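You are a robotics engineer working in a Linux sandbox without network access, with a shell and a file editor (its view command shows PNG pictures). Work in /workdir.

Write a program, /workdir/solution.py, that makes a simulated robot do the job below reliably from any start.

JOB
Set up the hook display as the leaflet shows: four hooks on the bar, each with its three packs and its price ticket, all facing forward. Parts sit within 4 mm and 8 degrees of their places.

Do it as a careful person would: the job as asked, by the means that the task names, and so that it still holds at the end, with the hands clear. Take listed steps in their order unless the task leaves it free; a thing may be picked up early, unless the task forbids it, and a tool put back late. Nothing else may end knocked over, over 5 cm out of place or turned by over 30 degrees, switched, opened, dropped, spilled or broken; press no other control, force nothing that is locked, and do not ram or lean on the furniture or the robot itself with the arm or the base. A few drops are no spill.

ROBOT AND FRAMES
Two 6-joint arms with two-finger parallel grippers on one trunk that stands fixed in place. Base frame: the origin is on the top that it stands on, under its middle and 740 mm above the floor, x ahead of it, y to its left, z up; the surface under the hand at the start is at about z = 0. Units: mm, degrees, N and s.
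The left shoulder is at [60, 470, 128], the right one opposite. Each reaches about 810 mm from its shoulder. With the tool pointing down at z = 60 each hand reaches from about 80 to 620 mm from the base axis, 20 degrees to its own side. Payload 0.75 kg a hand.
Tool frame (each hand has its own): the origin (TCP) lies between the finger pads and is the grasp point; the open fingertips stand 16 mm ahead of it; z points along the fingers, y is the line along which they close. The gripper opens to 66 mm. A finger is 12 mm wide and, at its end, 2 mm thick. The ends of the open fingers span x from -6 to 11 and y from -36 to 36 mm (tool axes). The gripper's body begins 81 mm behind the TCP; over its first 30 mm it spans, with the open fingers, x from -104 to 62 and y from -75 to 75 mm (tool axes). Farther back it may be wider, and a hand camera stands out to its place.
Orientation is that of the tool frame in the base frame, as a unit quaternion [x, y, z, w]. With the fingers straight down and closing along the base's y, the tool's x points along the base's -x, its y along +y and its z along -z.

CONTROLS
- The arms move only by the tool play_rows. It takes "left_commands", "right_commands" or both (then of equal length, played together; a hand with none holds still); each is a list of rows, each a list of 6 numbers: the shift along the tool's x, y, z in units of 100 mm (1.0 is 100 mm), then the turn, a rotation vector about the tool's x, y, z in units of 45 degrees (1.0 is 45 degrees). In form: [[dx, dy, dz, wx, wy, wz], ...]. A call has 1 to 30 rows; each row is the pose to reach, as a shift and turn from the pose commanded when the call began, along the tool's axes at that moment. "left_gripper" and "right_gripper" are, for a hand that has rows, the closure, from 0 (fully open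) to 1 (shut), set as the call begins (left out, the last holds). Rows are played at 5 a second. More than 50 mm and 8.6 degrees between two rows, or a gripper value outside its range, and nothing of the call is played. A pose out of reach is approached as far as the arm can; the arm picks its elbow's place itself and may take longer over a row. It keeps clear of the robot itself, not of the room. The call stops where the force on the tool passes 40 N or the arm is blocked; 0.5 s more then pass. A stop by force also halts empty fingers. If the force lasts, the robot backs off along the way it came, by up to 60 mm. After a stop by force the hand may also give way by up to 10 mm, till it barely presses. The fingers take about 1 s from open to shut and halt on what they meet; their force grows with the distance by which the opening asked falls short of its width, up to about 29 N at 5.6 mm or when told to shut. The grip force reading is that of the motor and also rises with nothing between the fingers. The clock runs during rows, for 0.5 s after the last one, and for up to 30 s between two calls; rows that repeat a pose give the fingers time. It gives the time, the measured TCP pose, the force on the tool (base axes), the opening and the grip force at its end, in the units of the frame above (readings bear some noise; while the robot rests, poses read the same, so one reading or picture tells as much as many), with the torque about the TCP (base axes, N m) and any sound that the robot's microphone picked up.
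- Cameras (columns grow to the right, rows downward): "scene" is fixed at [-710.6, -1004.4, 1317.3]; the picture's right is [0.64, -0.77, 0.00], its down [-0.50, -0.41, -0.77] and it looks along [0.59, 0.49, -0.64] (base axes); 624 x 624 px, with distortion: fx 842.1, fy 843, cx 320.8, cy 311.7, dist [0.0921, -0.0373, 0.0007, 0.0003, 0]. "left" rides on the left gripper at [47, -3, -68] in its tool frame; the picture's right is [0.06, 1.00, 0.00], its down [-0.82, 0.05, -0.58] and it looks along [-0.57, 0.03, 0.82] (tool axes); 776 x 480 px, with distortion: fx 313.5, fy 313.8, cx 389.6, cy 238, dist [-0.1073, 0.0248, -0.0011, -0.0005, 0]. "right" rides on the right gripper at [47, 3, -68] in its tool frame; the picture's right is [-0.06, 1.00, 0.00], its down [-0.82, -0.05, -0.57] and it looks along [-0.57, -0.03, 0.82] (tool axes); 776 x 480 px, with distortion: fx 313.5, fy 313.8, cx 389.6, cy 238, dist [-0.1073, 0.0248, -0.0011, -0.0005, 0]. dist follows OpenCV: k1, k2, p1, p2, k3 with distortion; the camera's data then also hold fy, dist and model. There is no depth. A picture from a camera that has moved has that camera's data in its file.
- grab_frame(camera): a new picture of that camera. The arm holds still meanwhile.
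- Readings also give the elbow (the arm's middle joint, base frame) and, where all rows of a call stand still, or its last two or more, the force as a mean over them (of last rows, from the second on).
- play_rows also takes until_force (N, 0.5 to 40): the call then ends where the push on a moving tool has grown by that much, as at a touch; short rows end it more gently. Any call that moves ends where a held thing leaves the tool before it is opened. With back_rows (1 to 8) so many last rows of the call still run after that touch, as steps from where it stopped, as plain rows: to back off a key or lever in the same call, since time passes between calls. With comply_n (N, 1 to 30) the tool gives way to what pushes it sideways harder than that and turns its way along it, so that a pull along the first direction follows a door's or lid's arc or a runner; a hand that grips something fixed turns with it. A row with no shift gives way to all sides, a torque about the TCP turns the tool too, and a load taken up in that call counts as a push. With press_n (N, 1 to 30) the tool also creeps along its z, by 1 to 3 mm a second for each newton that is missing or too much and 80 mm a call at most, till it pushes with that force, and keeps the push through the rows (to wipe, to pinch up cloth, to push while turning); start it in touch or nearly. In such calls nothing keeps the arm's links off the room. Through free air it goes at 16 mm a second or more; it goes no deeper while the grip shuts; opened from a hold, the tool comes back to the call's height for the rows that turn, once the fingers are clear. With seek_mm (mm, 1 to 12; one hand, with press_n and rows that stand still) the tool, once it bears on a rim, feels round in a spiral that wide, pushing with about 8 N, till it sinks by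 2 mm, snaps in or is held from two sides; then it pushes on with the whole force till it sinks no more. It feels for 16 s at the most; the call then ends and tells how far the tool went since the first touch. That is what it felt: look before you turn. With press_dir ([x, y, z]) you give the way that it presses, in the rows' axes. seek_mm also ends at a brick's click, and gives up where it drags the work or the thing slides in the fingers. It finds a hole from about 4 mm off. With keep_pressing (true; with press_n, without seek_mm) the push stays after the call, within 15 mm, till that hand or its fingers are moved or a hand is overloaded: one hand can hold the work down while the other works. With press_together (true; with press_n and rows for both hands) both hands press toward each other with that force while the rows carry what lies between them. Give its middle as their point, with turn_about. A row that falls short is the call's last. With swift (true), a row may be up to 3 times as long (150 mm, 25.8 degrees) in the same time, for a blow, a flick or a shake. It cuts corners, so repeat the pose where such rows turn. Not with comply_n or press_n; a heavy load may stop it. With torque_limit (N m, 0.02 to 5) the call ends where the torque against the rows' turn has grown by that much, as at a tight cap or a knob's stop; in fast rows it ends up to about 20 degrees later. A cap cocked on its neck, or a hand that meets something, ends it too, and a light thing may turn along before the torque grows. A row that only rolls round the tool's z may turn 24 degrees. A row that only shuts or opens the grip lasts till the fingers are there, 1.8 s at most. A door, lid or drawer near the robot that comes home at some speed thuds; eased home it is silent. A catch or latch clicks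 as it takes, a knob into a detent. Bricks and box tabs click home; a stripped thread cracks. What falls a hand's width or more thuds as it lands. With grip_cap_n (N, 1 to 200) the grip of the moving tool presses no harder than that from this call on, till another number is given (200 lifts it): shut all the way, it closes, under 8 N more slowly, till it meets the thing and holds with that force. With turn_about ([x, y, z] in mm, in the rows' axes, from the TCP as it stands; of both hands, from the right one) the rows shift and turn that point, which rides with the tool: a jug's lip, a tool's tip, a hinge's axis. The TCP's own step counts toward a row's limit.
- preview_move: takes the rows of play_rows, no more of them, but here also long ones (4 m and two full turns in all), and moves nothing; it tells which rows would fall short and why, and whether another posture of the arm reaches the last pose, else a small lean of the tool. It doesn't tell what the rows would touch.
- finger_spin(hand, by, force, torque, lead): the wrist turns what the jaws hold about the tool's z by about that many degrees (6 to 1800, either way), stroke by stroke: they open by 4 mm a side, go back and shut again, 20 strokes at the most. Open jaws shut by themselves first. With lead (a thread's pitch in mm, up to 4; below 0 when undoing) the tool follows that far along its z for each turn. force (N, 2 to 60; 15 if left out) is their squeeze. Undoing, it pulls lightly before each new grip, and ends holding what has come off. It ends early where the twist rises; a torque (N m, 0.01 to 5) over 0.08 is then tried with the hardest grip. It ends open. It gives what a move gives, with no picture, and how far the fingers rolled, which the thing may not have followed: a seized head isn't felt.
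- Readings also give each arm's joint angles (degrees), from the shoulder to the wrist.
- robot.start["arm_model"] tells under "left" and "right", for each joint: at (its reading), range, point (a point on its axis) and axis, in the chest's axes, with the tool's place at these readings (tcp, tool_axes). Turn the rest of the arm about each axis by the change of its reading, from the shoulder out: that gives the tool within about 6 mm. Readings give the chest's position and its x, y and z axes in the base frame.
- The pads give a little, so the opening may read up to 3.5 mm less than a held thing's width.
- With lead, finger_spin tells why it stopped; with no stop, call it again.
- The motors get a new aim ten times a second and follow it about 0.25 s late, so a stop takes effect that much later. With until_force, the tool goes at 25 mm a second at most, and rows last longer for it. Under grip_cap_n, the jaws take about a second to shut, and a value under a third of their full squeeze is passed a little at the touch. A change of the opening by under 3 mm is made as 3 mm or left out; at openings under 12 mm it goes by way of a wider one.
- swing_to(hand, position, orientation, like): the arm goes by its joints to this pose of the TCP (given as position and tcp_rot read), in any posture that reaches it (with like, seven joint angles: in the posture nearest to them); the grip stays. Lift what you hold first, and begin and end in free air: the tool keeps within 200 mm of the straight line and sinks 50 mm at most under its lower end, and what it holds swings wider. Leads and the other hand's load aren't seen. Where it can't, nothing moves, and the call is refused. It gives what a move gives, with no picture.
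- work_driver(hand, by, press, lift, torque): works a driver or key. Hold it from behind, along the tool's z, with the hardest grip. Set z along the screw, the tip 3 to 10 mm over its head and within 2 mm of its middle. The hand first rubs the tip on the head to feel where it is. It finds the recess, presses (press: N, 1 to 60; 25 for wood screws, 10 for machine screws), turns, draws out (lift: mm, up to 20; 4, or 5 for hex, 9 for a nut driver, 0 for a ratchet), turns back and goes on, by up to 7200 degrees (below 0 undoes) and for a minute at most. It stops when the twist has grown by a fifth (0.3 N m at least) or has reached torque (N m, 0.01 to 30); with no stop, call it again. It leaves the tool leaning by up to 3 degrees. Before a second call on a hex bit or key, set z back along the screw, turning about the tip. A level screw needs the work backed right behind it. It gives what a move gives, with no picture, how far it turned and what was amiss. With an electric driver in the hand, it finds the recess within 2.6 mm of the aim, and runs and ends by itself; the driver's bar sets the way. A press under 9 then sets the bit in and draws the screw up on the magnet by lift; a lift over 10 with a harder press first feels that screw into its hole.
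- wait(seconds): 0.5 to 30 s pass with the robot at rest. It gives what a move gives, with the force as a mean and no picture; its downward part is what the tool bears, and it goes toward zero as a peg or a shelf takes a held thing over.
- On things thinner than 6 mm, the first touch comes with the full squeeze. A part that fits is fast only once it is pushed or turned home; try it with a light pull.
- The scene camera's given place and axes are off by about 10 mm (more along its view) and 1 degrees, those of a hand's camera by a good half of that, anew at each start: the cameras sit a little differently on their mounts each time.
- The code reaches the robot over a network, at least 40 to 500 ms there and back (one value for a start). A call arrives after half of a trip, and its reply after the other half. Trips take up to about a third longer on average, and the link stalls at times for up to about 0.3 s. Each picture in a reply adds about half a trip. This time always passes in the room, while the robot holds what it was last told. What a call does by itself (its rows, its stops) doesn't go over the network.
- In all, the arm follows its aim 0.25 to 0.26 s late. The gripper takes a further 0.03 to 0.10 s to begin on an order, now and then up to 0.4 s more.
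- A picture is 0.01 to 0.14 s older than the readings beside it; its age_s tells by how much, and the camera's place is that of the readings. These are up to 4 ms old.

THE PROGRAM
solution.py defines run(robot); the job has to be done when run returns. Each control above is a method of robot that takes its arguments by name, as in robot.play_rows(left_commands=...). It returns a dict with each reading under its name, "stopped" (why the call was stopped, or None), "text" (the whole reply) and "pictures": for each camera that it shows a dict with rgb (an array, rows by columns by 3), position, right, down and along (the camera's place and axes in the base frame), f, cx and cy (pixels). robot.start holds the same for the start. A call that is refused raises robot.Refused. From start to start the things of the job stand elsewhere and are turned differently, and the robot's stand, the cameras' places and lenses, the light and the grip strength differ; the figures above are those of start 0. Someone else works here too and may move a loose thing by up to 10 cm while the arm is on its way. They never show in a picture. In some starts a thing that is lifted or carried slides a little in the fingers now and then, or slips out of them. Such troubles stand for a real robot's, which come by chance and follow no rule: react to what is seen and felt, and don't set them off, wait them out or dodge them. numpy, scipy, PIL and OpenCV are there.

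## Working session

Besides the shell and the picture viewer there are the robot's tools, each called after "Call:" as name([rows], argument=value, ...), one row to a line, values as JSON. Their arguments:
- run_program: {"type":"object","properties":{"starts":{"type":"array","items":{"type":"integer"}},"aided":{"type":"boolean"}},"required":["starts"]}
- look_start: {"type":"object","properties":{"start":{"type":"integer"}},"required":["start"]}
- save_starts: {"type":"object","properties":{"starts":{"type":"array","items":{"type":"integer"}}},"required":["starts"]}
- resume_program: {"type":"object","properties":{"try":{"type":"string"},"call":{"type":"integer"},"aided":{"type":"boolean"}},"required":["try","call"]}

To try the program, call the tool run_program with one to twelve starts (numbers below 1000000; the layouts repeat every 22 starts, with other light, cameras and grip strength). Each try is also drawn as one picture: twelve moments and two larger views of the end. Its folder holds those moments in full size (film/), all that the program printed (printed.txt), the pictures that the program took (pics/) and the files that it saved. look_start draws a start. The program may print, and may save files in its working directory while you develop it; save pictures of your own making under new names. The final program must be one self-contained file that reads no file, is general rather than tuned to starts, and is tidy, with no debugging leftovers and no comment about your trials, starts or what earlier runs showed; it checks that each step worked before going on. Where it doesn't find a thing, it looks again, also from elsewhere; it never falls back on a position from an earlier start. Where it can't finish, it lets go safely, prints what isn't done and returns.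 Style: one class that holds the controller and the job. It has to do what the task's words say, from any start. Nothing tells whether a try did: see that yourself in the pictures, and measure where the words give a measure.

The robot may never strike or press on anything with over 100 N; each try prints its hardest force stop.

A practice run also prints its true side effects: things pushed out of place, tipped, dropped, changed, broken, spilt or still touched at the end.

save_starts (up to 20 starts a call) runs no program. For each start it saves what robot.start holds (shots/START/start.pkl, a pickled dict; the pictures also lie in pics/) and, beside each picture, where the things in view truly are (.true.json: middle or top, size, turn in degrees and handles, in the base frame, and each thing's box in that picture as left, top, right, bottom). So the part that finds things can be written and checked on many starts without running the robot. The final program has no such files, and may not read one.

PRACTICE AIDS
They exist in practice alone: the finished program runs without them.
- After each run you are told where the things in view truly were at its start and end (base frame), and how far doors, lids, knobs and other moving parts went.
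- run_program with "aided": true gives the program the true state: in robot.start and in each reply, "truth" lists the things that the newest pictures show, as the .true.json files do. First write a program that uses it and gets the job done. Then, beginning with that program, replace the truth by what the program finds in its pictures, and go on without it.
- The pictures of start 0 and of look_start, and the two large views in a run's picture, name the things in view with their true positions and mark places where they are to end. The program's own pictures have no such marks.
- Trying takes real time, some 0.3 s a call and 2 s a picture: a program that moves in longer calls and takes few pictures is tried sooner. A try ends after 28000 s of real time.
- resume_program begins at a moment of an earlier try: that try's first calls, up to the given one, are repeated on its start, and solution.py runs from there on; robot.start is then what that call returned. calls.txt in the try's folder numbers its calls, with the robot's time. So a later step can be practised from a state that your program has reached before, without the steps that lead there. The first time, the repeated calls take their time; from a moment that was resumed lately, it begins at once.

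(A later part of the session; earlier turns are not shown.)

Call:
run_program(starts=[130,131,132,133,134,135,136,137,138,139,140,141])

```text
start 130: the program ran to its end; ended at 1182 s after 654 calls; force stops 0; side effects: none; picture: runs/042_start130/film.png
truly, at the start (base frame, mm): display hook middle [253.0, 240.0, 23.0], turned -40.0 degrees; green price ticket middle [412.0, -478.0, 27.0], turned -90.0 degrees; scourer pack middle [150.0, -218.0, 52.0], turned 96.0 degrees; scourer pack middle [57.0, 279.0, 52.0], turned -59.0 degrees; scourer pack middle [329.0, -394.0, 52.0], turned -69.0 degrees; display hook middle [235.0, 412.0, 23.0], turned -85.0 degrees; blue price ticket middle [412.0, -382.0, 27.0], turned -90.0 degrees; rim block pack middle [250.0, 14.0, 62.0], turned 176.0 degrees; rim block pack middle [264.0, -310.0, 62.0], turned 77.0 degrees; rim block pack middle [454.0, 400.0, 62.0], turned 175.0 degrees; display hook middle [413.0, 269.0, 23.0], turned 58.0 degrees; red price ticket middle [468.0, -478.0, 27.0], turned -90.0 degrees; lint sheet pack middle [379.0, -595.0, 67.0], turned 176.0 degrees; lint sheet pack middle [141.0, 79.0, 67.0], turned -130.0 degrees; lint sheet pack middle [573.0, 471.0, 67.0], turned 31.0 degrees; display hook middle [638.0, 227.0, 23.0], turned 89.0 degrees
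truly, at the end (base frame, mm): display hook middle [384.0, -19.0, 196.0], turned -90.0 degrees; green price ticket middle [433.0, 68.0, 232.0], turned -90.0 degrees; scourer pack middle [381.0, 69.0, 147.0], turned -90.0 degrees; scourer pack middle [411.0, 69.0, 147.0], turned -90.0 degrees; scourer pack middle [355.0, 69.0, 147.0], turned -90.0 degrees; display hook middle [384.0, 69.0, 196.0], turned -90.0 degrees; blue price ticket middle [433.0, -19.0, 232.0], turned -91.0 degrees; rim block pack middle [381.0, -19.0, 137.0], turned -90.0 degrees; rim block pack middle [409.0, -19.0, 137.0], turned -90.0 degrees; rim block pack middle [354.0, -19.0, 137.0], turned -90.0 degrees; display hook middle [384.0, -199.0, 196.0], turned -90.0 degrees; red price ticket middle [433.0, -109.0, 232.0], turned -91.0 degrees; lint sheet pack middle [409.0, -110.0, 132.0], turned -90.0 degrees; lint sheet pack middle [383.0, -110.0, 132.0], turned -90.0 degrees; lint sheet pack middle [354.0, -109.0, 132.0], turned -90.0 degrees; display hook middle [384.0, -110.0, 196.0], turned -90.0 degrees
The display is set up.

start 131: the program ran to its end; ended at 1770 s after 862 calls; force stops 0; side effects: none; picture: runs/042_start131/film.png
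truly, at the start (base frame, mm): display hook middle [320.0, 531.0, 23.0], turned 109.0 degrees; green price ticket middle [412.0, -328.0, 27.0], turned -90.0 degrees; scourer pack middle [188.0, -50.0, 52.0], turned 103.0 degrees; scourer pack middle [377.0, 78.0, 52.0], turned -172.0 degrees; scourer pack middle [239.0, -391.0, 52.0], turned -152.0 degrees; display hook middle [647.0, 513.0, 23.0], turned 24.0 degrees; blue price ticket middle [412.0, -232.0, 27.0], turned -90.0 degrees; rim block pack middle [207.0, 31.0, 62.0], turned 44.0 degrees; rim block pack middle [290.0, -197.0, 62.0], turned 157.0 degrees; rim block pack middle [442.0, 531.0, 62.0], turned 150.0 degrees; display hook middle [357.0, 410.0, 23.0], turned -71.0 degrees; red price ticket middle [468.0, -328.0, 27.0], turned -90.0 degrees; lint sheet pack middle [340.0, -292.0, 67.0], turned 27.0 degrees; lint sheet pack middle [570.0, 200.0, 67.0], turned 136.0 degrees; lint sheet pack middle [203.0, 122.0, 67.0], turned -56.0 degrees; display hook middle [317.0, 652.0, 23.0], turned 145.0 degrees
truly, at the end (base frame, mm): display hook middle [384.0, -51.0, 196.0], turned -90.0 degrees; green price ticket middle [434.0, 218.0, 232.0], turned -89.0 degrees; scourer pack middle [381.0, 219.0, 147.0], turned -90.0 degrees; scourer pack middle [411.0, 219.0, 147.0], turned -90.0 degrees; scourer pack middle [355.0, 219.0, 147.0], turned -90.0 degrees; display hook middle [384.0, 40.0, 196.0], turned -90.0 degrees; blue price ticket middle [433.0, 128.0, 232.0], turned -90.0 degrees; rim block pack middle [383.0, 129.0, 137.0], turned -90.0 degrees; rim block pack middle [355.0, 129.0, 137.0], turned -90.0 degrees; rim block pack middle [409.0, 129.0, 137.0], turned -90.0 degrees; display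 hook middle [384.0, 219.0, 196.0], turned -90.0 degrees; red price ticket middle [432.0, 39.0, 232.0], turned -90.0 degrees; lint sheet pack middle [381.0, 40.0, 132.0], turned -90.0 degrees; lint sheet pack middle [354.0, 40.0, 132.0], turned -90.0 degrees; lint sheet pack middle [408.0, 40.0, 132.0], turned -90.0 degrees; display hook middle [384.0, 129.0, 196.0], turned -90.0 degrees
Setback: the fingers missed a yellow pack.
Setback: the fingers missed a hook.
The display is set up.

start 132: the program ran to its end; ended at 1468 s after 780 calls; force stops 0; side effects: none; picture: runs/042_start132/film.png
truly, at the start (base frame, mm): display hook middle [604.0, 237.0, 23.0], turned -105.0 degrees; green price ticket middle [412.0, -428.0, 27.0], turned -90.0 degrees; scourer pack middle [70.0, -324.0, 52.0], turned -51.0 degrees; scourer pack middle [161.0, -34.0, 52.0], turned -92.0 degrees; scourer pack middle [202.0, -127.0, 52.0], turned 69.0 degrees; display hook middle [269.0, 310.0, 23.0], turned 23.0 degrees; blue price ticket middle [412.0, -332.0, 27.0], turned -90.0 degrees; rim block pack middle [361.0, 434.0, 62.0], turned 140.0 degrees; rim block pack middle [339.0, 0.0, 62.0], turned 133.0 degrees; rim block pack middle [259.0, 432.0, 62.0], turned 94.0 degrees; display hook middle [77.0, 172.0, 23.0], turned -74.0 degrees; red price ticket middle [468.0, -428.0, 27.0], turned -90.0 degrees; lint sheet pack middle [248.0, -274.0, 67.0], turned -112.0 degrees; lint sheet pack middle [153.0, 322.0, 67.0], turned -76.0 degrees; lint sheet pack middle [425.0, 407.0, 67.0], turned 55.0 degrees; display hook middle [302.0, 99.0, 23.0], turned 38.0 degrees
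truly, at the end (base frame, mm): display hook middle [384.0, 30.0, 196.0], turned -90.0 degrees; green price ticket middle [433.0, 120.0, 232.0], turned -90.0 degrees; scourer pack middle [381.0, 120.0, 147.0], turned -90.0 degrees; scourer pack middle [410.0, 120.0, 147.0], turned -90.0 degrees; scourer pack middle [355.0, 120.0, 147.0], turned -90.0 degrees; display hook middle [384.0, -150.0, 196.0], turned -90.0 degrees; blue price ticket middle [433.0, 31.0, 232.0], turned -89.0 degrees; rim block pack middle [354.0, 30.0, 137.0], turned -90.0 degrees; rim block pack middle [410.0, 30.0, 137.0], turned -90.0 degrees; rim block pack middle [382.0, 30.0, 137.0], turned -90.0 degrees; display hook middle [384.0, -60.0, 196.0], turned -90.0 degrees; red price ticket middle [433.0, -60.0, 232.0], turned -91.0 degrees; lint sheet pack middle [409.0, -61.0, 132.0], turned -90.0 degrees; lint sheet pack middle [381.0, -61.0, 132.0], turned -90.0 degrees; lint sheet pack middle [354.0, -60.0, 132.0], turned -90.0 degrees; display hook middle [384.0, 120.0, 196.0], turned -90.0 degrees
The display is set up.

start 133: the program ran to its end; ended at 1916 s after 955 calls; force stops 0; side effects: none; picture: runs/042_start133/film.png
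truly, at the start (base frame, mm): display hook middle [320.0, 439.0, 23.0], turned -81.0 degrees; green price ticket middle [362.0, -378.0, 27.0], turned -90.0 degrees; scourer pack middle [320.0, -93.0, 52.0], turned 78.0 degrees; scourer pack middle [618.0, 314.0, 52.0], turned -78.0 degrees; scourer pack middle [185.0, -135.0, 52.0], turned 164.0 degrees; display hook middle [593.0, 441.0, 23.0], turned 37.0 degrees; blue price ticket middle [362.0, -282.0, 27.0], turned -90.0 degrees; rim block pack middle [291.0, 81.0, 62.0], turned 120.0 degrees; rim block pack middle [336.0, -13.0, 62.0], turned 71.0 degrees; rim block pack middle [279.0, 352.0, 62.0], turned 118.0 degrees; display hook middle [67.0, 287.0, 23.0], turned -172.0 degrees; red price ticket middle [418.0, -378.0, 27.0], turned -90.0 degrees; lint sheet pack middle [179.0, -361.0, 67.0], turned 74.0 degrees; lint sheet pack middle [239.0, -63.0, 67.0], turned -138.0 degrees; lint sheet pack middle [194.0, 570.0, 67.0], turned -150.0 degrees; display hook middle [553.0, 214.0, 23.0], turned 82.0 degrees
truly, at the end (base frame, mm): display hook middle [334.0, 80.0, 196.0], turned -90.0 degrees; green price ticket middle [383.0, 170.0, 232.0], turned -88.0 degrees; scourer pack middle [334.0, 169.0, 147.0], turned -90.0 degrees; scourer pack middle [361.0, 170.0, 147.0], turned -90.0 degrees; scourer pack middle [303.0, 170.0, 147.0], turned -90.0 degrees; display hook middle [334.0, -9.0, 196.0], turned -90.0 degrees; blue price ticket middle [383.0, 80.0, 232.0], turned -89.0 degrees; rim block pack middle [360.0, 80.0, 137.0], turned -90.0 degrees; rim block pack middle [331.0, 80.0, 137.0], turned -90.0 degrees; rim block pack middle [305.0, 80.0, 137.0], turned -90.0 degrees; display hook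 middle [334.0, 170.0, 196.0], turned -90.0 degrees; red price ticket middle [383.0, -9.0, 232.0], turned -90.0 degrees; lint sheet pack middle [360.0, -9.0, 132.0], turned -90.0 degrees; lint sheet pack middle [304.0, -9.0, 132.0], turned -90.0 degrees; lint sheet pack middle [334.0, -9.0, 132.0], turned -90.0 degrees; display hook middle [334.0, -100.0, 196.0], turned -90.0 degrees
Setback: a hook slipped out of the left hand.
Setback: the left arm finds no clear route.
Setback: the left arm finds no clear route.
Setback: the left arm finds no clear route.
Setback: the left arm finds no clear route.
Setback: the left arm finds no clear route.
Setback: the left arm finds no clear route.
The display is set up.

start 134: the program ran to its end; ended at 1285 s after 728 calls; force stops 0; side effects: none; picture: runs/042_start134/film.png
truly, at the start (base frame, mm): display hook middle [236.0, 391.0, 23.0], turned 110.0 degrees; green price ticket middle [412.0, -428.0, 27.0], turned -90.0 degrees; scourer pack middle [228.0, -84.0, 52.0], turned -132.0 degrees; scourer pack middle [173.0, 71.0, 52.0], turned 144.0 degrees; scourer pack middle [156.0, -113.0, 52.0], turned -72.0 degrees; display hook middle [632.0, 121.0, 23.0], turned 26.0 degrees; blue price ticket middle [412.0, -332.0, 27.0], turned -90.0 degrees; rim block pack middle [339.0, 345.0, 62.0], turned -117.0 degrees; rim block pack middle [268.0, 23.0, 62.0], turned 168.0 degrees; rim block pack middle [403.0, 296.0, 62.0], turned -116.0 degrees; display hook middle [389.0, -23.0, 23.0], turned -132.0 degrees; red price ticket middle [468.0, -428.0, 27.0], turned -90.0 degrees; lint sheet pack middle [336.0, -483.0, 67.0], turned 67.0 degrees; lint sheet pack middle [201.0, 153.0,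 67.0], turned 164.0 degrees; lint sheet pack middle [590.0, 267.0, 67.0], turned -105.0 degrees; display hook middle [509.0, 26.0, 23.0], turned 18.0 degrees
truly, at the end (base frame, mm): display hook middle [384.0, 30.0, 196.0], turned -90.0 degrees; green price ticket middle [434.0, 120.0, 232.0], turned -90.0 degrees; scourer pack middle [383.0, 121.0, 147.0], turned -90.0 degrees; scourer pack middle [410.0, 121.0, 147.0], turned -90.0 degrees; scourer pack middle [355.0, 121.0, 147.0], turned -90.0 degrees; display hook middle [384.0, -60.0, 196.0], turned -90.0 degrees; blue price ticket middle [433.0, 30.0, 232.0], turned -89.0 degrees; rim block pack middle [381.0, 31.0, 137.0], turned -90.0 degrees; rim block pack middle [409.0, 30.0, 137.0], turned -90.0 degrees; rim block pack middle [354.0, 30.0, 137.0], turned -90.0 degrees; display hook middle [384.0, -149.0, 196.0], turned -90.0 degrees; red price ticket middle [433.0, -60.0, 232.0], turned -90.0 degrees; lint sheet pack middle [410.0, -60.0, 132.0], turned -90.0 degrees; lint sheet pack middle [354.0, -60.0, 132.0], turned -90.0 degrees; lint sheet pack middle [381.0, -60.0, 132.0], turned -90.0 degrees; display hook middle [384.0, 121.0, 196.0], turned -90.0 degrees
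Setback: the hand no longer fits at a hook.
The display is set up.

start 135: the program ran to its end; ended at 1965 s after 819 calls; force stops 0; side effects: none; picture: runs/042_start135/film.png
truly, at the start (base frame, mm): display hook middle [379.0, 354.0, 23.0], turned -91.0 degrees; green price ticket middle [412.0, -428.0, 27.0], turned -90.0 degrees; scourer pack middle [306.0, -495.0, 52.0], turned 29.0 degrees; scourer pack middle [190.0, 389.0, 52.0], turned -71.0 degrees; scourer pack middle [253.0, -213.0, 52.0], turned -99.0 degrees; display hook middle [627.0, 407.0, 23.0], turned 156.0 degrees; blue price ticket middle [412.0, -332.0, 27.0], turned -90.0 degrees; rim block pack middle [639.0, 96.0, 62.0], turned -24.0 degrees; rim block pack middle [298.0, -110.0, 62.0], turned 27.0 degrees; rim block pack middle [574.0, 294.0, 62.0], turned -131.0 degrees; display hook middle [423.0, 166.0, 23.0], turned -116.0 degrees; red price ticket middle [468.0, -428.0, 27.0], turned -90.0 degrees; lint sheet pack middle [357.0, -91.0, 67.0], turned -80.0 degrees; lint sheet pack middle [196.0, 528.0, 67.0], turned -141.0 degrees; lint sheet pack middle [254.0, 453.0, 67.0], turned -10.0 degrees; display hook middle [291.0, 68.0, 23.0], turned 176.0 degrees
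truly, at the end (base frame, mm): display hook middle [384.0, 31.0, 196.0], turned -90.0 degrees; green price ticket middle [433.0, 119.0, 232.0], turned -89.0 degrees; scourer pack middle [382.0, 119.0, 147.0], turned -90.0 degrees; scourer pack middle [353.0, 119.0, 147.0], turned -90.0 degrees; scourer pack middle [410.0, 119.0, 147.0], turned -90.0 degrees; display hook middle [384.0, -151.0, 196.0], turned -90.0 degrees; blue price ticket middle [432.0, 31.0, 232.0], turned -90.0 degrees; rim block pack middle [410.0, 31.0, 137.0], turned -90.0 degrees; rim block pack middle [382.0, 31.0, 137.0], turned -90.0 degrees; rim block pack middle [354.0, 31.0, 137.0], turned -90.0 degrees; display hook middle [423.0, 166.0, 23.0], turned -116.0 degrees; red price ticket middle [468.0, -428.0, 27.0], turned -90.0 degrees; lint sheet pack middle [205.0, -71.0, 67.0], turned 33.0 degrees; lint sheet pack middle [196.0, 528.0, 67.0], turned -141.0 degrees; lint sheet pack middle [254.0, 453.0, 67.0], turned -10.0 degrees; display hook middle [384.0, 119.0, 196.0], turned -90.0 degrees
Not done: hook 3, red pack 1, red pack 2, red pack 3, red ticket.

start 136: the program ran to its end; ended at 1418 s after 803 calls; force stops 0; side effects: none; picture: runs/042_start136/film.png
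truly, at the start (base frame, mm): display hook middle [429.0, 436.0, 23.0], turned 68.0 degrees; green price ticket middle [362.0, -478.0, 27.0], turned -90.0 degrees; scourer pack middle [317.0, -372.0, 52.0], turned -114.0 degrees; scourer pack middle [263.0, 303.0, 52.0], turned 105.0 degrees; scourer pack middle [215.0, -72.0, 52.0], turned -27.0 degrees; display hook middle [445.0, 343.0, 23.0], turned 79.0 degrees; blue price ticket middle [362.0, -382.0, 27.0], turned -90.0 degrees; rim block pack middle [315.0, -110.0, 62.0], turned -111.0 degrees; rim block pack middle [236.0, -609.0, 62.0], turned 103.0 degrees; rim block pack middle [204.0, 381.0, 62.0], turned -30.0 degrees; red price ticket middle [418.0, -478.0, 27.0], turned -90.0 degrees; lint sheet pack middle [312.0, -193.0, 67.0], turned 122.0 degrees; lint sheet pack middle [184.0, 252.0, 67.0], turned 84.0 degrees; lint sheet pack middle [80.0, 253.0, 67.0], turned 121.0 degrees; yellow price ticket middle [418.0, -382.0, 27.0], turned -90.0 degrees; drain stick pack middle [215.0, 35.0, 57.0], turned -165.0 degrees
truly, at the end (base frame, mm): display hook middle [334.0, 69.0, 196.0], turned -90.0 degrees; green price ticket middle [383.0, 69.0, 232.0], turned -89.0 degrees; scourer pack middle [304.0, 69.0, 147.0], turned -90.0 degrees; scourer pack middle [332.0, 69.0, 147.0], turned -90.0 degrees; scourer pack middle [360.0, 69.0, 147.0], turned -90.0 degrees; display hook middle [334.0, -20.0, 196.0], turned -90.0 degrees; blue price ticket middle [383.0, -19.0, 232.0], turned -91.0 degrees; rim block pack middle [305.0, -20.0, 137.0], turned -90.0 degrees; rim block pack middle [360.0, -20.0, 137.0], turned -90.0 degrees; rim block pack middle [331.0, -20.0, 137.0], turned -90.0 degrees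; display hook middle [334.0, -109.0, 196.0], turned -90.0 degrees; red price ticket middle [383.0, -109.0, 232.0], turned -91.0 degrees; lint sheet pack middle [359.0, -109.0, 132.0], turned -90.0 degrees; lint sheet pack middle [332.0, -109.0, 132.0], turned -90.0 degrees; lint sheet pack middle [305.0, -109.0, 132.0], turned -90.0 degrees; display hook middle [334.0, -200.0, 196.0], turned -90.0 degrees
Setback: the fingers missed a hook.
Setback: a hook does not show clearly.
Setback: a hook does not show clearly.
Setback: a hook does not show clearly.
Setback: a hook does not show clearly.
The display is set up.

start 137: the program ran to its end; ended at 1277 s after 726 calls; force stops 0; side effects: none; picture: runs/042_start137/film.png
truly, at the start (base frame, mm): display hook middle [247.0, 404.0, 23.0], turned -88.0 degrees; green price ticket middle [412.0, -528.0, 27.0], turned -90.0 degrees; scourer pack middle [224.0, -148.0, 52.0], turned -170.0 degrees; scourer pack middle [118.0, -44.0, 52.0], turned -22.0 degrees; scourer pack middle [284.0, -594.0, 52.0], turned -10.0 degrees; display hook middle [393.0, 335.0, 23.0], turned 50.0 degrees; blue price ticket middle [412.0, -432.0, 27.0], turned -90.0 degrees; rim block pack middle [357.0, -69.0, 62.0], turned -13.0 degrees; rim block pack middle [395.0, -192.0, 62.0], turned -170.0 degrees; rim block pack middle [268.0, -29.0, 62.0], turned 86.0 degrees; display hook middle [319.0, 36.0, 23.0], turned -173.0 degrees; red price ticket middle [468.0, -528.0, 27.0], turned -90.0 degrees; lint sheet pack middle [226.0, -534.0, 67.0], turned -1.0 degrees; lint sheet pack middle [511.0, 264.0, 67.0], turned 80.0 degrees; lint sheet pack middle [328.0, 204.0, 67.0], turned -85.0 degrees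; display hook middle [633.0, 442.0, 23.0], turned 134.0 degrees
truly, at the end (base frame, mm): display hook middle [384.0, 19.0, 196.0], turned -90.0 degrees; green price ticket middle [433.0, 19.0, 232.0], turned -90.0 degrees; scourer pack middle [354.0, 19.0, 147.0], turned -90.0 degrees; scourer pack middle [380.0, 19.0, 147.0], turned -90.0 degrees; scourer pack middle [409.0, 19.0, 147.0], turned -90.0 degrees; display hook middle [384.0, -250.0, 196.0], turned -90.0 degrees; blue price ticket middle [433.0, -69.0, 232.0], turned -92.0 degrees; rim block pack middle [355.0, -69.0, 137.0], turned -90.0 degrees; rim block pack middle [383.0, -69.0, 137.0], turned -90.0 degrees; rim block pack middle [409.0, -69.0, 137.0], turned -90.0 degrees; display hook middle [384.0, -160.0, 196.0], turned -90.0 degrees; red price ticket middle [433.0, -160.0, 232.0], turned -91.0 degrees; lint sheet pack middle [355.0, -160.0, 132.0], turned -90.0 degrees; lint sheet pack middle [383.0, -160.0, 132.0], turned -90.0 degrees; lint sheet pack middle [409.0, -160.0, 132.0], turned -90.0 degrees; display hook middle [384.0, -69.0, 196.0], turned -90.0 degrees
Setback: a red pack slipped out of the right hand.
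The display is set up.

start 138: the program ran to its end; ended at 3535 s after 1240 calls; force stops 0; side effects: none; picture: runs/042_start138/film.png
truly, at the start (base frame, mm): display hook middle [516.0, 462.0, 23.0], turned 149.0 degrees; green price ticket middle [362.0, -478.0, 27.0], turned -90.0 degrees; scourer pack middle [279.0, -442.0, 52.0], turned 153.0 degrees; scourer pack middle [305.0, 64.0, 52.0], turned 78.0 degrees; scourer pack middle [339.0, -35.0, 52.0], turned 60.0 degrees; display hook middle [166.0, 69.0, 23.0], turned -35.0 degrees; blue price ticket middle [362.0, -382.0, 27.0], turned -90.0 degrees; rim block pack middle [190.0, -50.0, 62.0], turned -87.0 degrees; rim block pack middle [486.0, -130.0, 62.0], turned -76.0 degrees; rim block pack middle [246.0, 249.0, 62.0], turned 44.0 degrees; display hook middle [542.0, 14.0, 23.0], turned 100.0 degrees; red price ticket middle [418.0, -478.0, 27.0], turned -90.0 degrees; lint sheet pack middle [374.0, -306.0, 67.0], turned 149.0 degrees; lint sheet pack middle [107.0, 271.0, 67.0], turned -72.0 degrees; lint sheet pack middle [358.0, 381.0, 67.0], turned -83.0 degrees; display hook middle [582.0, 157.0, 23.0], turned 177.0 degrees
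truly, at the end (base frame, mm): display hook middle [334.0, -110.0, 196.0], turned -90.0 degrees; green price ticket middle [383.0, 70.0, 232.0], turned -89.0 degrees; scourer pack middle [305.0, 70.0, 147.0], turned -90.0 degrees; scourer pack middle [332.0, 70.0, 147.0], turned -90.0 degrees; scourer pack middle [359.0, 70.0, 147.0], turned -90.0 degrees; display hook middle [334.0, -20.0, 196.0], turned -90.0 degrees; blue price ticket middle [382.0, -21.0, 232.0], turned -91.0 degrees; rim block pack middle [331.0, -20.0, 137.0], turned -90.0 degrees; rim block pack middle [361.0, -20.0, 137.0], turned -90.0 degrees; rim block pack middle [304.0, -20.0, 137.0], turned -90.0 degrees; red price ticket middle [383.0, -110.0, 232.0], turned -91.0 degrees; lint sheet pack middle [360.0, -110.0, 132.0], turned -90.0 degrees; lint sheet pack middle [332.0, -110.0, 132.0], turned -90.0 degrees; lint sheet pack middle [304.0, -110.0, 132.0], turned -90.0 degrees; display hook middle [334.0, 70.0, 196.0], turned -90.0 degrees; yellow price ticket middle [418.0, -382.0, 27.0], turned -90.0 degrees
Setback: a hook slipped out of the right hand.
Setback: a hook slipped out of the right hand.
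Setback: a hook slipped out of the left hand.
Setback: a hook is not where it was.
Setback: the left arm finds no clear route.
Setback: the left arm finds no clear route.
Not done: hook 4, yellow pack 1, yellow pack 2, yellow pack 3, yellow ticket.

start 139: the program ran to its end; ended at 1442 s after 770 calls; force stops 0; side effects: none; picture: runs/042_start139/film.png
truly, at the start (base frame, mm): display hook middle [43.0, 175.0, 23.0], turned -90.0 degrees; green price ticket middle [412.0, -528.0, 27.0], turned -90.0 degrees; scourer pack middle [504.0, -515.0, 52.0], turned -90.0 degrees; scourer pack middle [120.0, 344.0, 52.0], turned -28.0 degrees; scourer pack middle [515.0, -280.0, 52.0], turned -178.0 degrees; display hook middle [324.0, -41.0, 23.0], turned -11.0 degrees; blue price ticket middle [412.0, -432.0, 27.0], turned -90.0 degrees; rim block pack middle [619.0, 62.0, 62.0], turned 175.0 degrees; rim block pack middle [573.0, -163.0, 62.0], turned -63.0 degrees; rim block pack middle [342.0, 347.0, 62.0], turned 31.0 degrees; display hook middle [528.0, 58.0, 23.0], turned -155.0 degrees; red price ticket middle [468.0, -528.0, 27.0], turned -90.0 degrees; lint sheet pack middle [226.0, -411.0, 67.0], turned 74.0 degrees; lint sheet pack middle [225.0, 100.0, 67.0], turned 93.0 degrees; lint sheet pack middle [357.0, 413.0, 67.0], turned -55.0 degrees; display hook middle [301.0, 183.0, 23.0], turned -30.0 degrees
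truly, at the end (base frame, mm): display hook middle [384.0, 20.0, 196.0], turned -90.0 degrees; green price ticket middle [433.0, 20.0, 232.0], turned -90.0 degrees; scourer pack middle [410.0, 20.0, 147.0], turned -90.0 degrees; scourer pack middle [382.0, 20.0, 147.0], turned -90.0 degrees; scourer pack middle [354.0, 20.0, 147.0], turned -90.0 degrees; display hook middle [384.0, -249.0, 196.0], turned -90.0 degrees; blue price ticket middle [432.0, -71.0, 232.0], turned -90.0 degrees; rim block pack middle [410.0, -71.0, 137.0], turned -90.0 degrees; rim block pack middle [382.0, -71.0, 137.0], turned -90.0 degrees; rim block pack middle [354.0, -71.0, 137.0], turned -90.0 degrees; display hook middle [384.0, -70.0, 196.0], turned -90.0 degrees; red price ticket middle [433.0, -159.0, 232.0], turned -91.0 degrees; lint sheet pack middle [410.0, -159.0, 132.0], turned -90.0 degrees; lint sheet pack middle [355.0, -159.0, 132.0], turned -90.0 degrees; lint sheet pack middle [383.0, -159.0, 132.0], turned -90.0 degrees; display hook middle [384.0, -159.0, 196.0], turned -90.0 degrees
The display is set up.

start 140: the program ran to its end; ended at 1349 s after 778 calls; force stops 0; side effects: none; picture: runs/042_start140/film.png
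truly, at the start (base frame, mm): display hook middle [594.0, 228.0, 23.0], turned 1.0 degrees; green price ticket middle [412.0, -328.0, 27.0], turned -90.0 degrees; scourer pack middle [106.0, -343.0, 52.0], turned 173.0 degrees; scourer pack middle [142.0, 97.0, 52.0], turned 139.0 degrees; scourer pack middle [207.0, -175.0, 52.0], turned -2.0 degrees; display hook middle [650.0, 487.0, 23.0], turned 152.0 degrees; blue price ticket middle [412.0, -232.0, 27.0], turned -90.0 degrees; rim block pack middle [139.0, 303.0, 62.0], turned -90.0 degrees; rim block pack middle [322.0, -48.0, 62.0], turned 138.0 degrees; rim block pack middle [289.0, 135.0, 62.0], turned -76.0 degrees; display hook middle [347.0, 415.0, 23.0], turned 172.0 degrees; red price ticket middle [468.0, -328.0, 27.0], turned -90.0 degrees; lint sheet pack middle [150.0, -75.0, 67.0], turned 13.0 degrees; lint sheet pack middle [358.0, 117.0, 67.0], turned -166.0 degrees; display hook middle [315.0, 586.0, 23.0], turned -65.0 degrees; yellow price ticket middle [468.0, -232.0, 27.0], turned -90.0 degrees
truly, at the end (base frame, mm): display hook middle [384.0, -49.0, 196.0], turned -90.0 degrees; green price ticket middle [433.0, 218.0, 232.0], turned -89.0 degrees; scourer pack middle [382.0, 219.0, 147.0], turned -90.0 degrees; scourer pack middle [411.0, 219.0, 147.0], turned -90.0 degrees; scourer pack middle [356.0, 219.0, 147.0], turned -90.0 degrees; display hook middle [384.0, 39.0, 196.0], turned -90.0 degrees; blue price ticket middle [433.0, 129.0, 232.0], turned -89.0 degrees; rim block pack middle [410.0, 130.0, 137.0], turned -90.0 degrees; rim block pack middle [355.0, 130.0, 137.0], turned -90.0 degrees; rim block pack middle [382.0, 130.0, 137.0], turned -90.0 degrees; display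 hook middle [384.0, 130.0, 196.0], turned -90.0 degrees; red price ticket middle [433.0, 39.0, 232.0], turned -90.0 degrees; lint sheet pack middle [353.0, 39.0, 132.0], turned -90.0 degrees; lint sheet pack middle [383.0, 39.0, 132.0], turned -90.0 degrees; lint sheet pack middle [410.0, 39.0, 132.0], turned -90.0 degrees; display hook middle [384.0, 219.0, 196.0], turned -90.0 degrees
The display is set up.

start 141: the program ran to its end; ended at 1952 s after 871 calls; force stops 0; side effects: none; picture: runs/042_start141/film.png
truly, at the start (base frame, mm): display hook middle [608.0, 502.0, 23.0], turned 105.0 degrees; green price ticket middle [412.0, -428.0, 27.0], turned -90.0 degrees; scourer pack middle [363.0, -513.0, 52.0], turned -156.0 degrees; scourer pack middle [221.0, 221.0, 52.0], turned -54.0 degrees; scourer pack middle [224.0, -376.0, 52.0], turned 79.0 degrees; display hook middle [426.0, 516.0, 23.0], turned 113.0 degrees; blue price ticket middle [412.0, -332.0, 27.0], turned -90.0 degrees; rim block pack middle [577.0, 404.0, 62.0], turned 7.0 degrees; rim block pack middle [392.0, -88.0, 62.0], turned 140.0 degrees; rim block pack middle [285.0, 296.0, 62.0], turned -27.0 degrees; display hook middle [668.0, 208.0, 23.0], turned 33.0 degrees; red price ticket middle [468.0, -428.0, 27.0], turned -90.0 degrees; lint sheet pack middle [245.0, -536.0, 67.0], turned 167.0 degrees; lint sheet pack middle [62.0, 278.0, 67.0], turned 23.0 degrees; lint sheet pack middle [302.0, 105.0, 67.0], turned -81.0 degrees; yellow price ticket middle [468.0, -332.0, 27.0], turned -90.0 degrees
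truly, at the end (base frame, mm): display hook middle [384.0, -61.0, 196.0], turned -90.0 degrees; green price ticket middle [433.0, 122.0, 232.0], turned -90.0 degrees; scourer pack middle [383.0, 121.0, 147.0], turned -90.0 degrees; scourer pack middle [410.0, 121.0, 147.0], turned -90.0 degrees; scourer pack middle [354.0, 121.0, 147.0], turned -90.0 degrees; display hook middle [384.0, 121.0, 196.0], turned -90.0 degrees; blue price ticket middle [349.0, 28.0, 2.0], turned 127.0 degrees; rim block pack middle [382.0, 31.0, 137.0], turned -90.0 degrees; rim block pack middle [410.0, 31.0, 137.0], turned -90.0 degrees; rim block pack middle [354.0, 31.0, 137.0], turned -90.0 degrees; display hook middle [384.0, 31.0, 196.0], turned -90.0 degrees; red price ticket middle [433.0, -61.0, 232.0], turned -90.0 degrees; lint sheet pack middle [411.0, -61.0, 132.0], turned -90.0 degrees; lint sheet pack middle [355.0, -61.0, 132.0], turned -90.0 degrees; lint sheet pack middle [382.0, -61.0, 132.0], turned -90.0 degrees; display hook middle [384.0, -149.0, 196.0], turned -90.0 degrees
Setback: the hand no longer fits at a hook.
Setback: the fingers missed a hook.
Setback: a blue pack slipped out of the left hand.
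Setback: a blue ticket slipped out of the left hand.
Not done: blue ticket.
```

```bash
cd /workdir; ls runs/042_start138 runs/042_start138/film; cat dev/replay.py
```

```text
runs/042_start138:
calls.txt
film
film.png
pics
printed.txt
solution.py

runs/042_start138/film:
00_0s.png
01_72s.png
02_178s.png
03_297s.png
04_477s.png
05_747s.png
06_1227s.png
07_1521s.png
08_1887s.png
09_2331s.png
10_2871s.png
11_3535s.png
# replay.py run [from] [to] [-v] [-o]: runs the perception on saved looks in sequence
from devjob import *
import glob,json,re
def looks(run): return sorted(glob.glob(f'runs/{run}/st/look*.pkl'))
def getlook(f):
    if f.split('/')[-3]!=GAINS.get('run'): gains_of(f.split('/')[-3]); GAINS['run']=f.split('/')[-3]
    name,pic,st,tr=pickle.load(open(f,'rb')); pic['rgb']=cv2.imdecode(pic['rgb'],1); return name,pic,st,tr
class Fake:
    n=0;t=0;last={}
    def grab_frame(s,camera): return {'pictures':{camera:s.pic}}
def truth0(run):
    s=int(run.split('start')[1])%22
    return pickle.load(open(f'shots/{s}/start.pkl','rb')),[t for t in json.load(open(f'shots/{s}/pics/000_scene.true.json'))]
def alltruth(run):
    T=[]
    for f in looks(run):
        for t in pickle.load(open(f,'rb'))[3] or []:
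            if not any(np.linalg.norm(np.subtract(t['centre'],u['centre']))<3 for u in T): T.append(t)
    return T
NAMES={'scourer pack':'green pack','rim block pack':'blue pack','lint sheet pack':'red pack','display hook':'hook'}
def compare(B,T,all=False):
    g=[t for t in T if t['name']=='green price ticket']
    off=np.array([g[0]['centre'][0]+23,g[0]['centre'][1]+413,0])-B.origin
    for p in B.parts:
        t=min(T,key=lambda t:np.linalg.norm(t['centre']-p.middle-off)); d=p.middle+off-t['centre']; y=wrap(bearing(p.pose[:3,0])-90-t['yaw'])
        if p.kind.colour=='yellow' and np.linalg.norm(d)>20: bad=p.unsure
        else: bad=np.linalg.norm(d[:2])>5 or abs(d[2])>6 or (abs(y)>5 and p.pose[2,2]>.9) or p.unsure or p.pose[2,2]<.997
        if bad or all: print('  ',p.kind,p.middle,'rest',B.rest_of(p),'front %.1f near %.0f doubt %.2f'%(p.front,p.nearest,p.doubt_left),'|',t['name'],d,round(y),t.get('tilt'))
def replay(run,a=0,b=99999,verbose=False,ov=False):
    j=None; t0=time.process_time(); done=None;k=0
    for f in looks(run):
        n=int(f[-8:-4])
        if not a<=n<=b: continue
        name,pic,st,tr=getlook(f); s=Dev.load(st,None,n)
        if s.bench is None: last=(name,pic); continue
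        if j is None:
            j=s; j.robot=Fake(); j.f=sys.stdout if verbose else open(os.devnull,'w'); j.t0=time.time()
            if a==0: j.bench=Bench(j.bench.origin,j.arms,j.dice)
        for x,y in zip(j.arms,s.arms): x.read,x.width=y.read,y.width
        j.robot.pic=pic; j.robot.n=n; j.robot.last={'pictures':{name:pic}}; k+=1
        arm=j.arms[name=='right']
        if ov or verbose:
            j.photograph=lambda arm:Job.photograph(j,arm); os.chdir('tmp'); os.makedirs('ov',exist_ok=True); j.look(arm); os.chdir('..')
        else: j.photograph=lambda arm:Job.photograph(j,arm); Job.look(j,arm)
        if done is None and not j.bench.missing() and not any(p.unsure for p in j.bench.parts): done=k
    print(run,'looks',k,'done after',done,'cpu %.0f'%(time.process_time()-t0),'missing',list(map(str,j.bench.missing())))
    return j
if __name__=='__main__':
    A=[x for x in sys.argv[1:] if x[0]!='-']
    j=replay(A[0],*map(int,A[1:]),verbose='-v' in sys.argv)
    compare(j.bench,alltruth(A[0]),'-a' in sys.argv)
    print('  ',[(n,b.pose[:2,3]-j.bench.origin[:2],round(bearing(b.pose[:3,0]),1).item(),j.bench.leeway[n][:2]) for n,b in j.bench.fixtures.items()])
```

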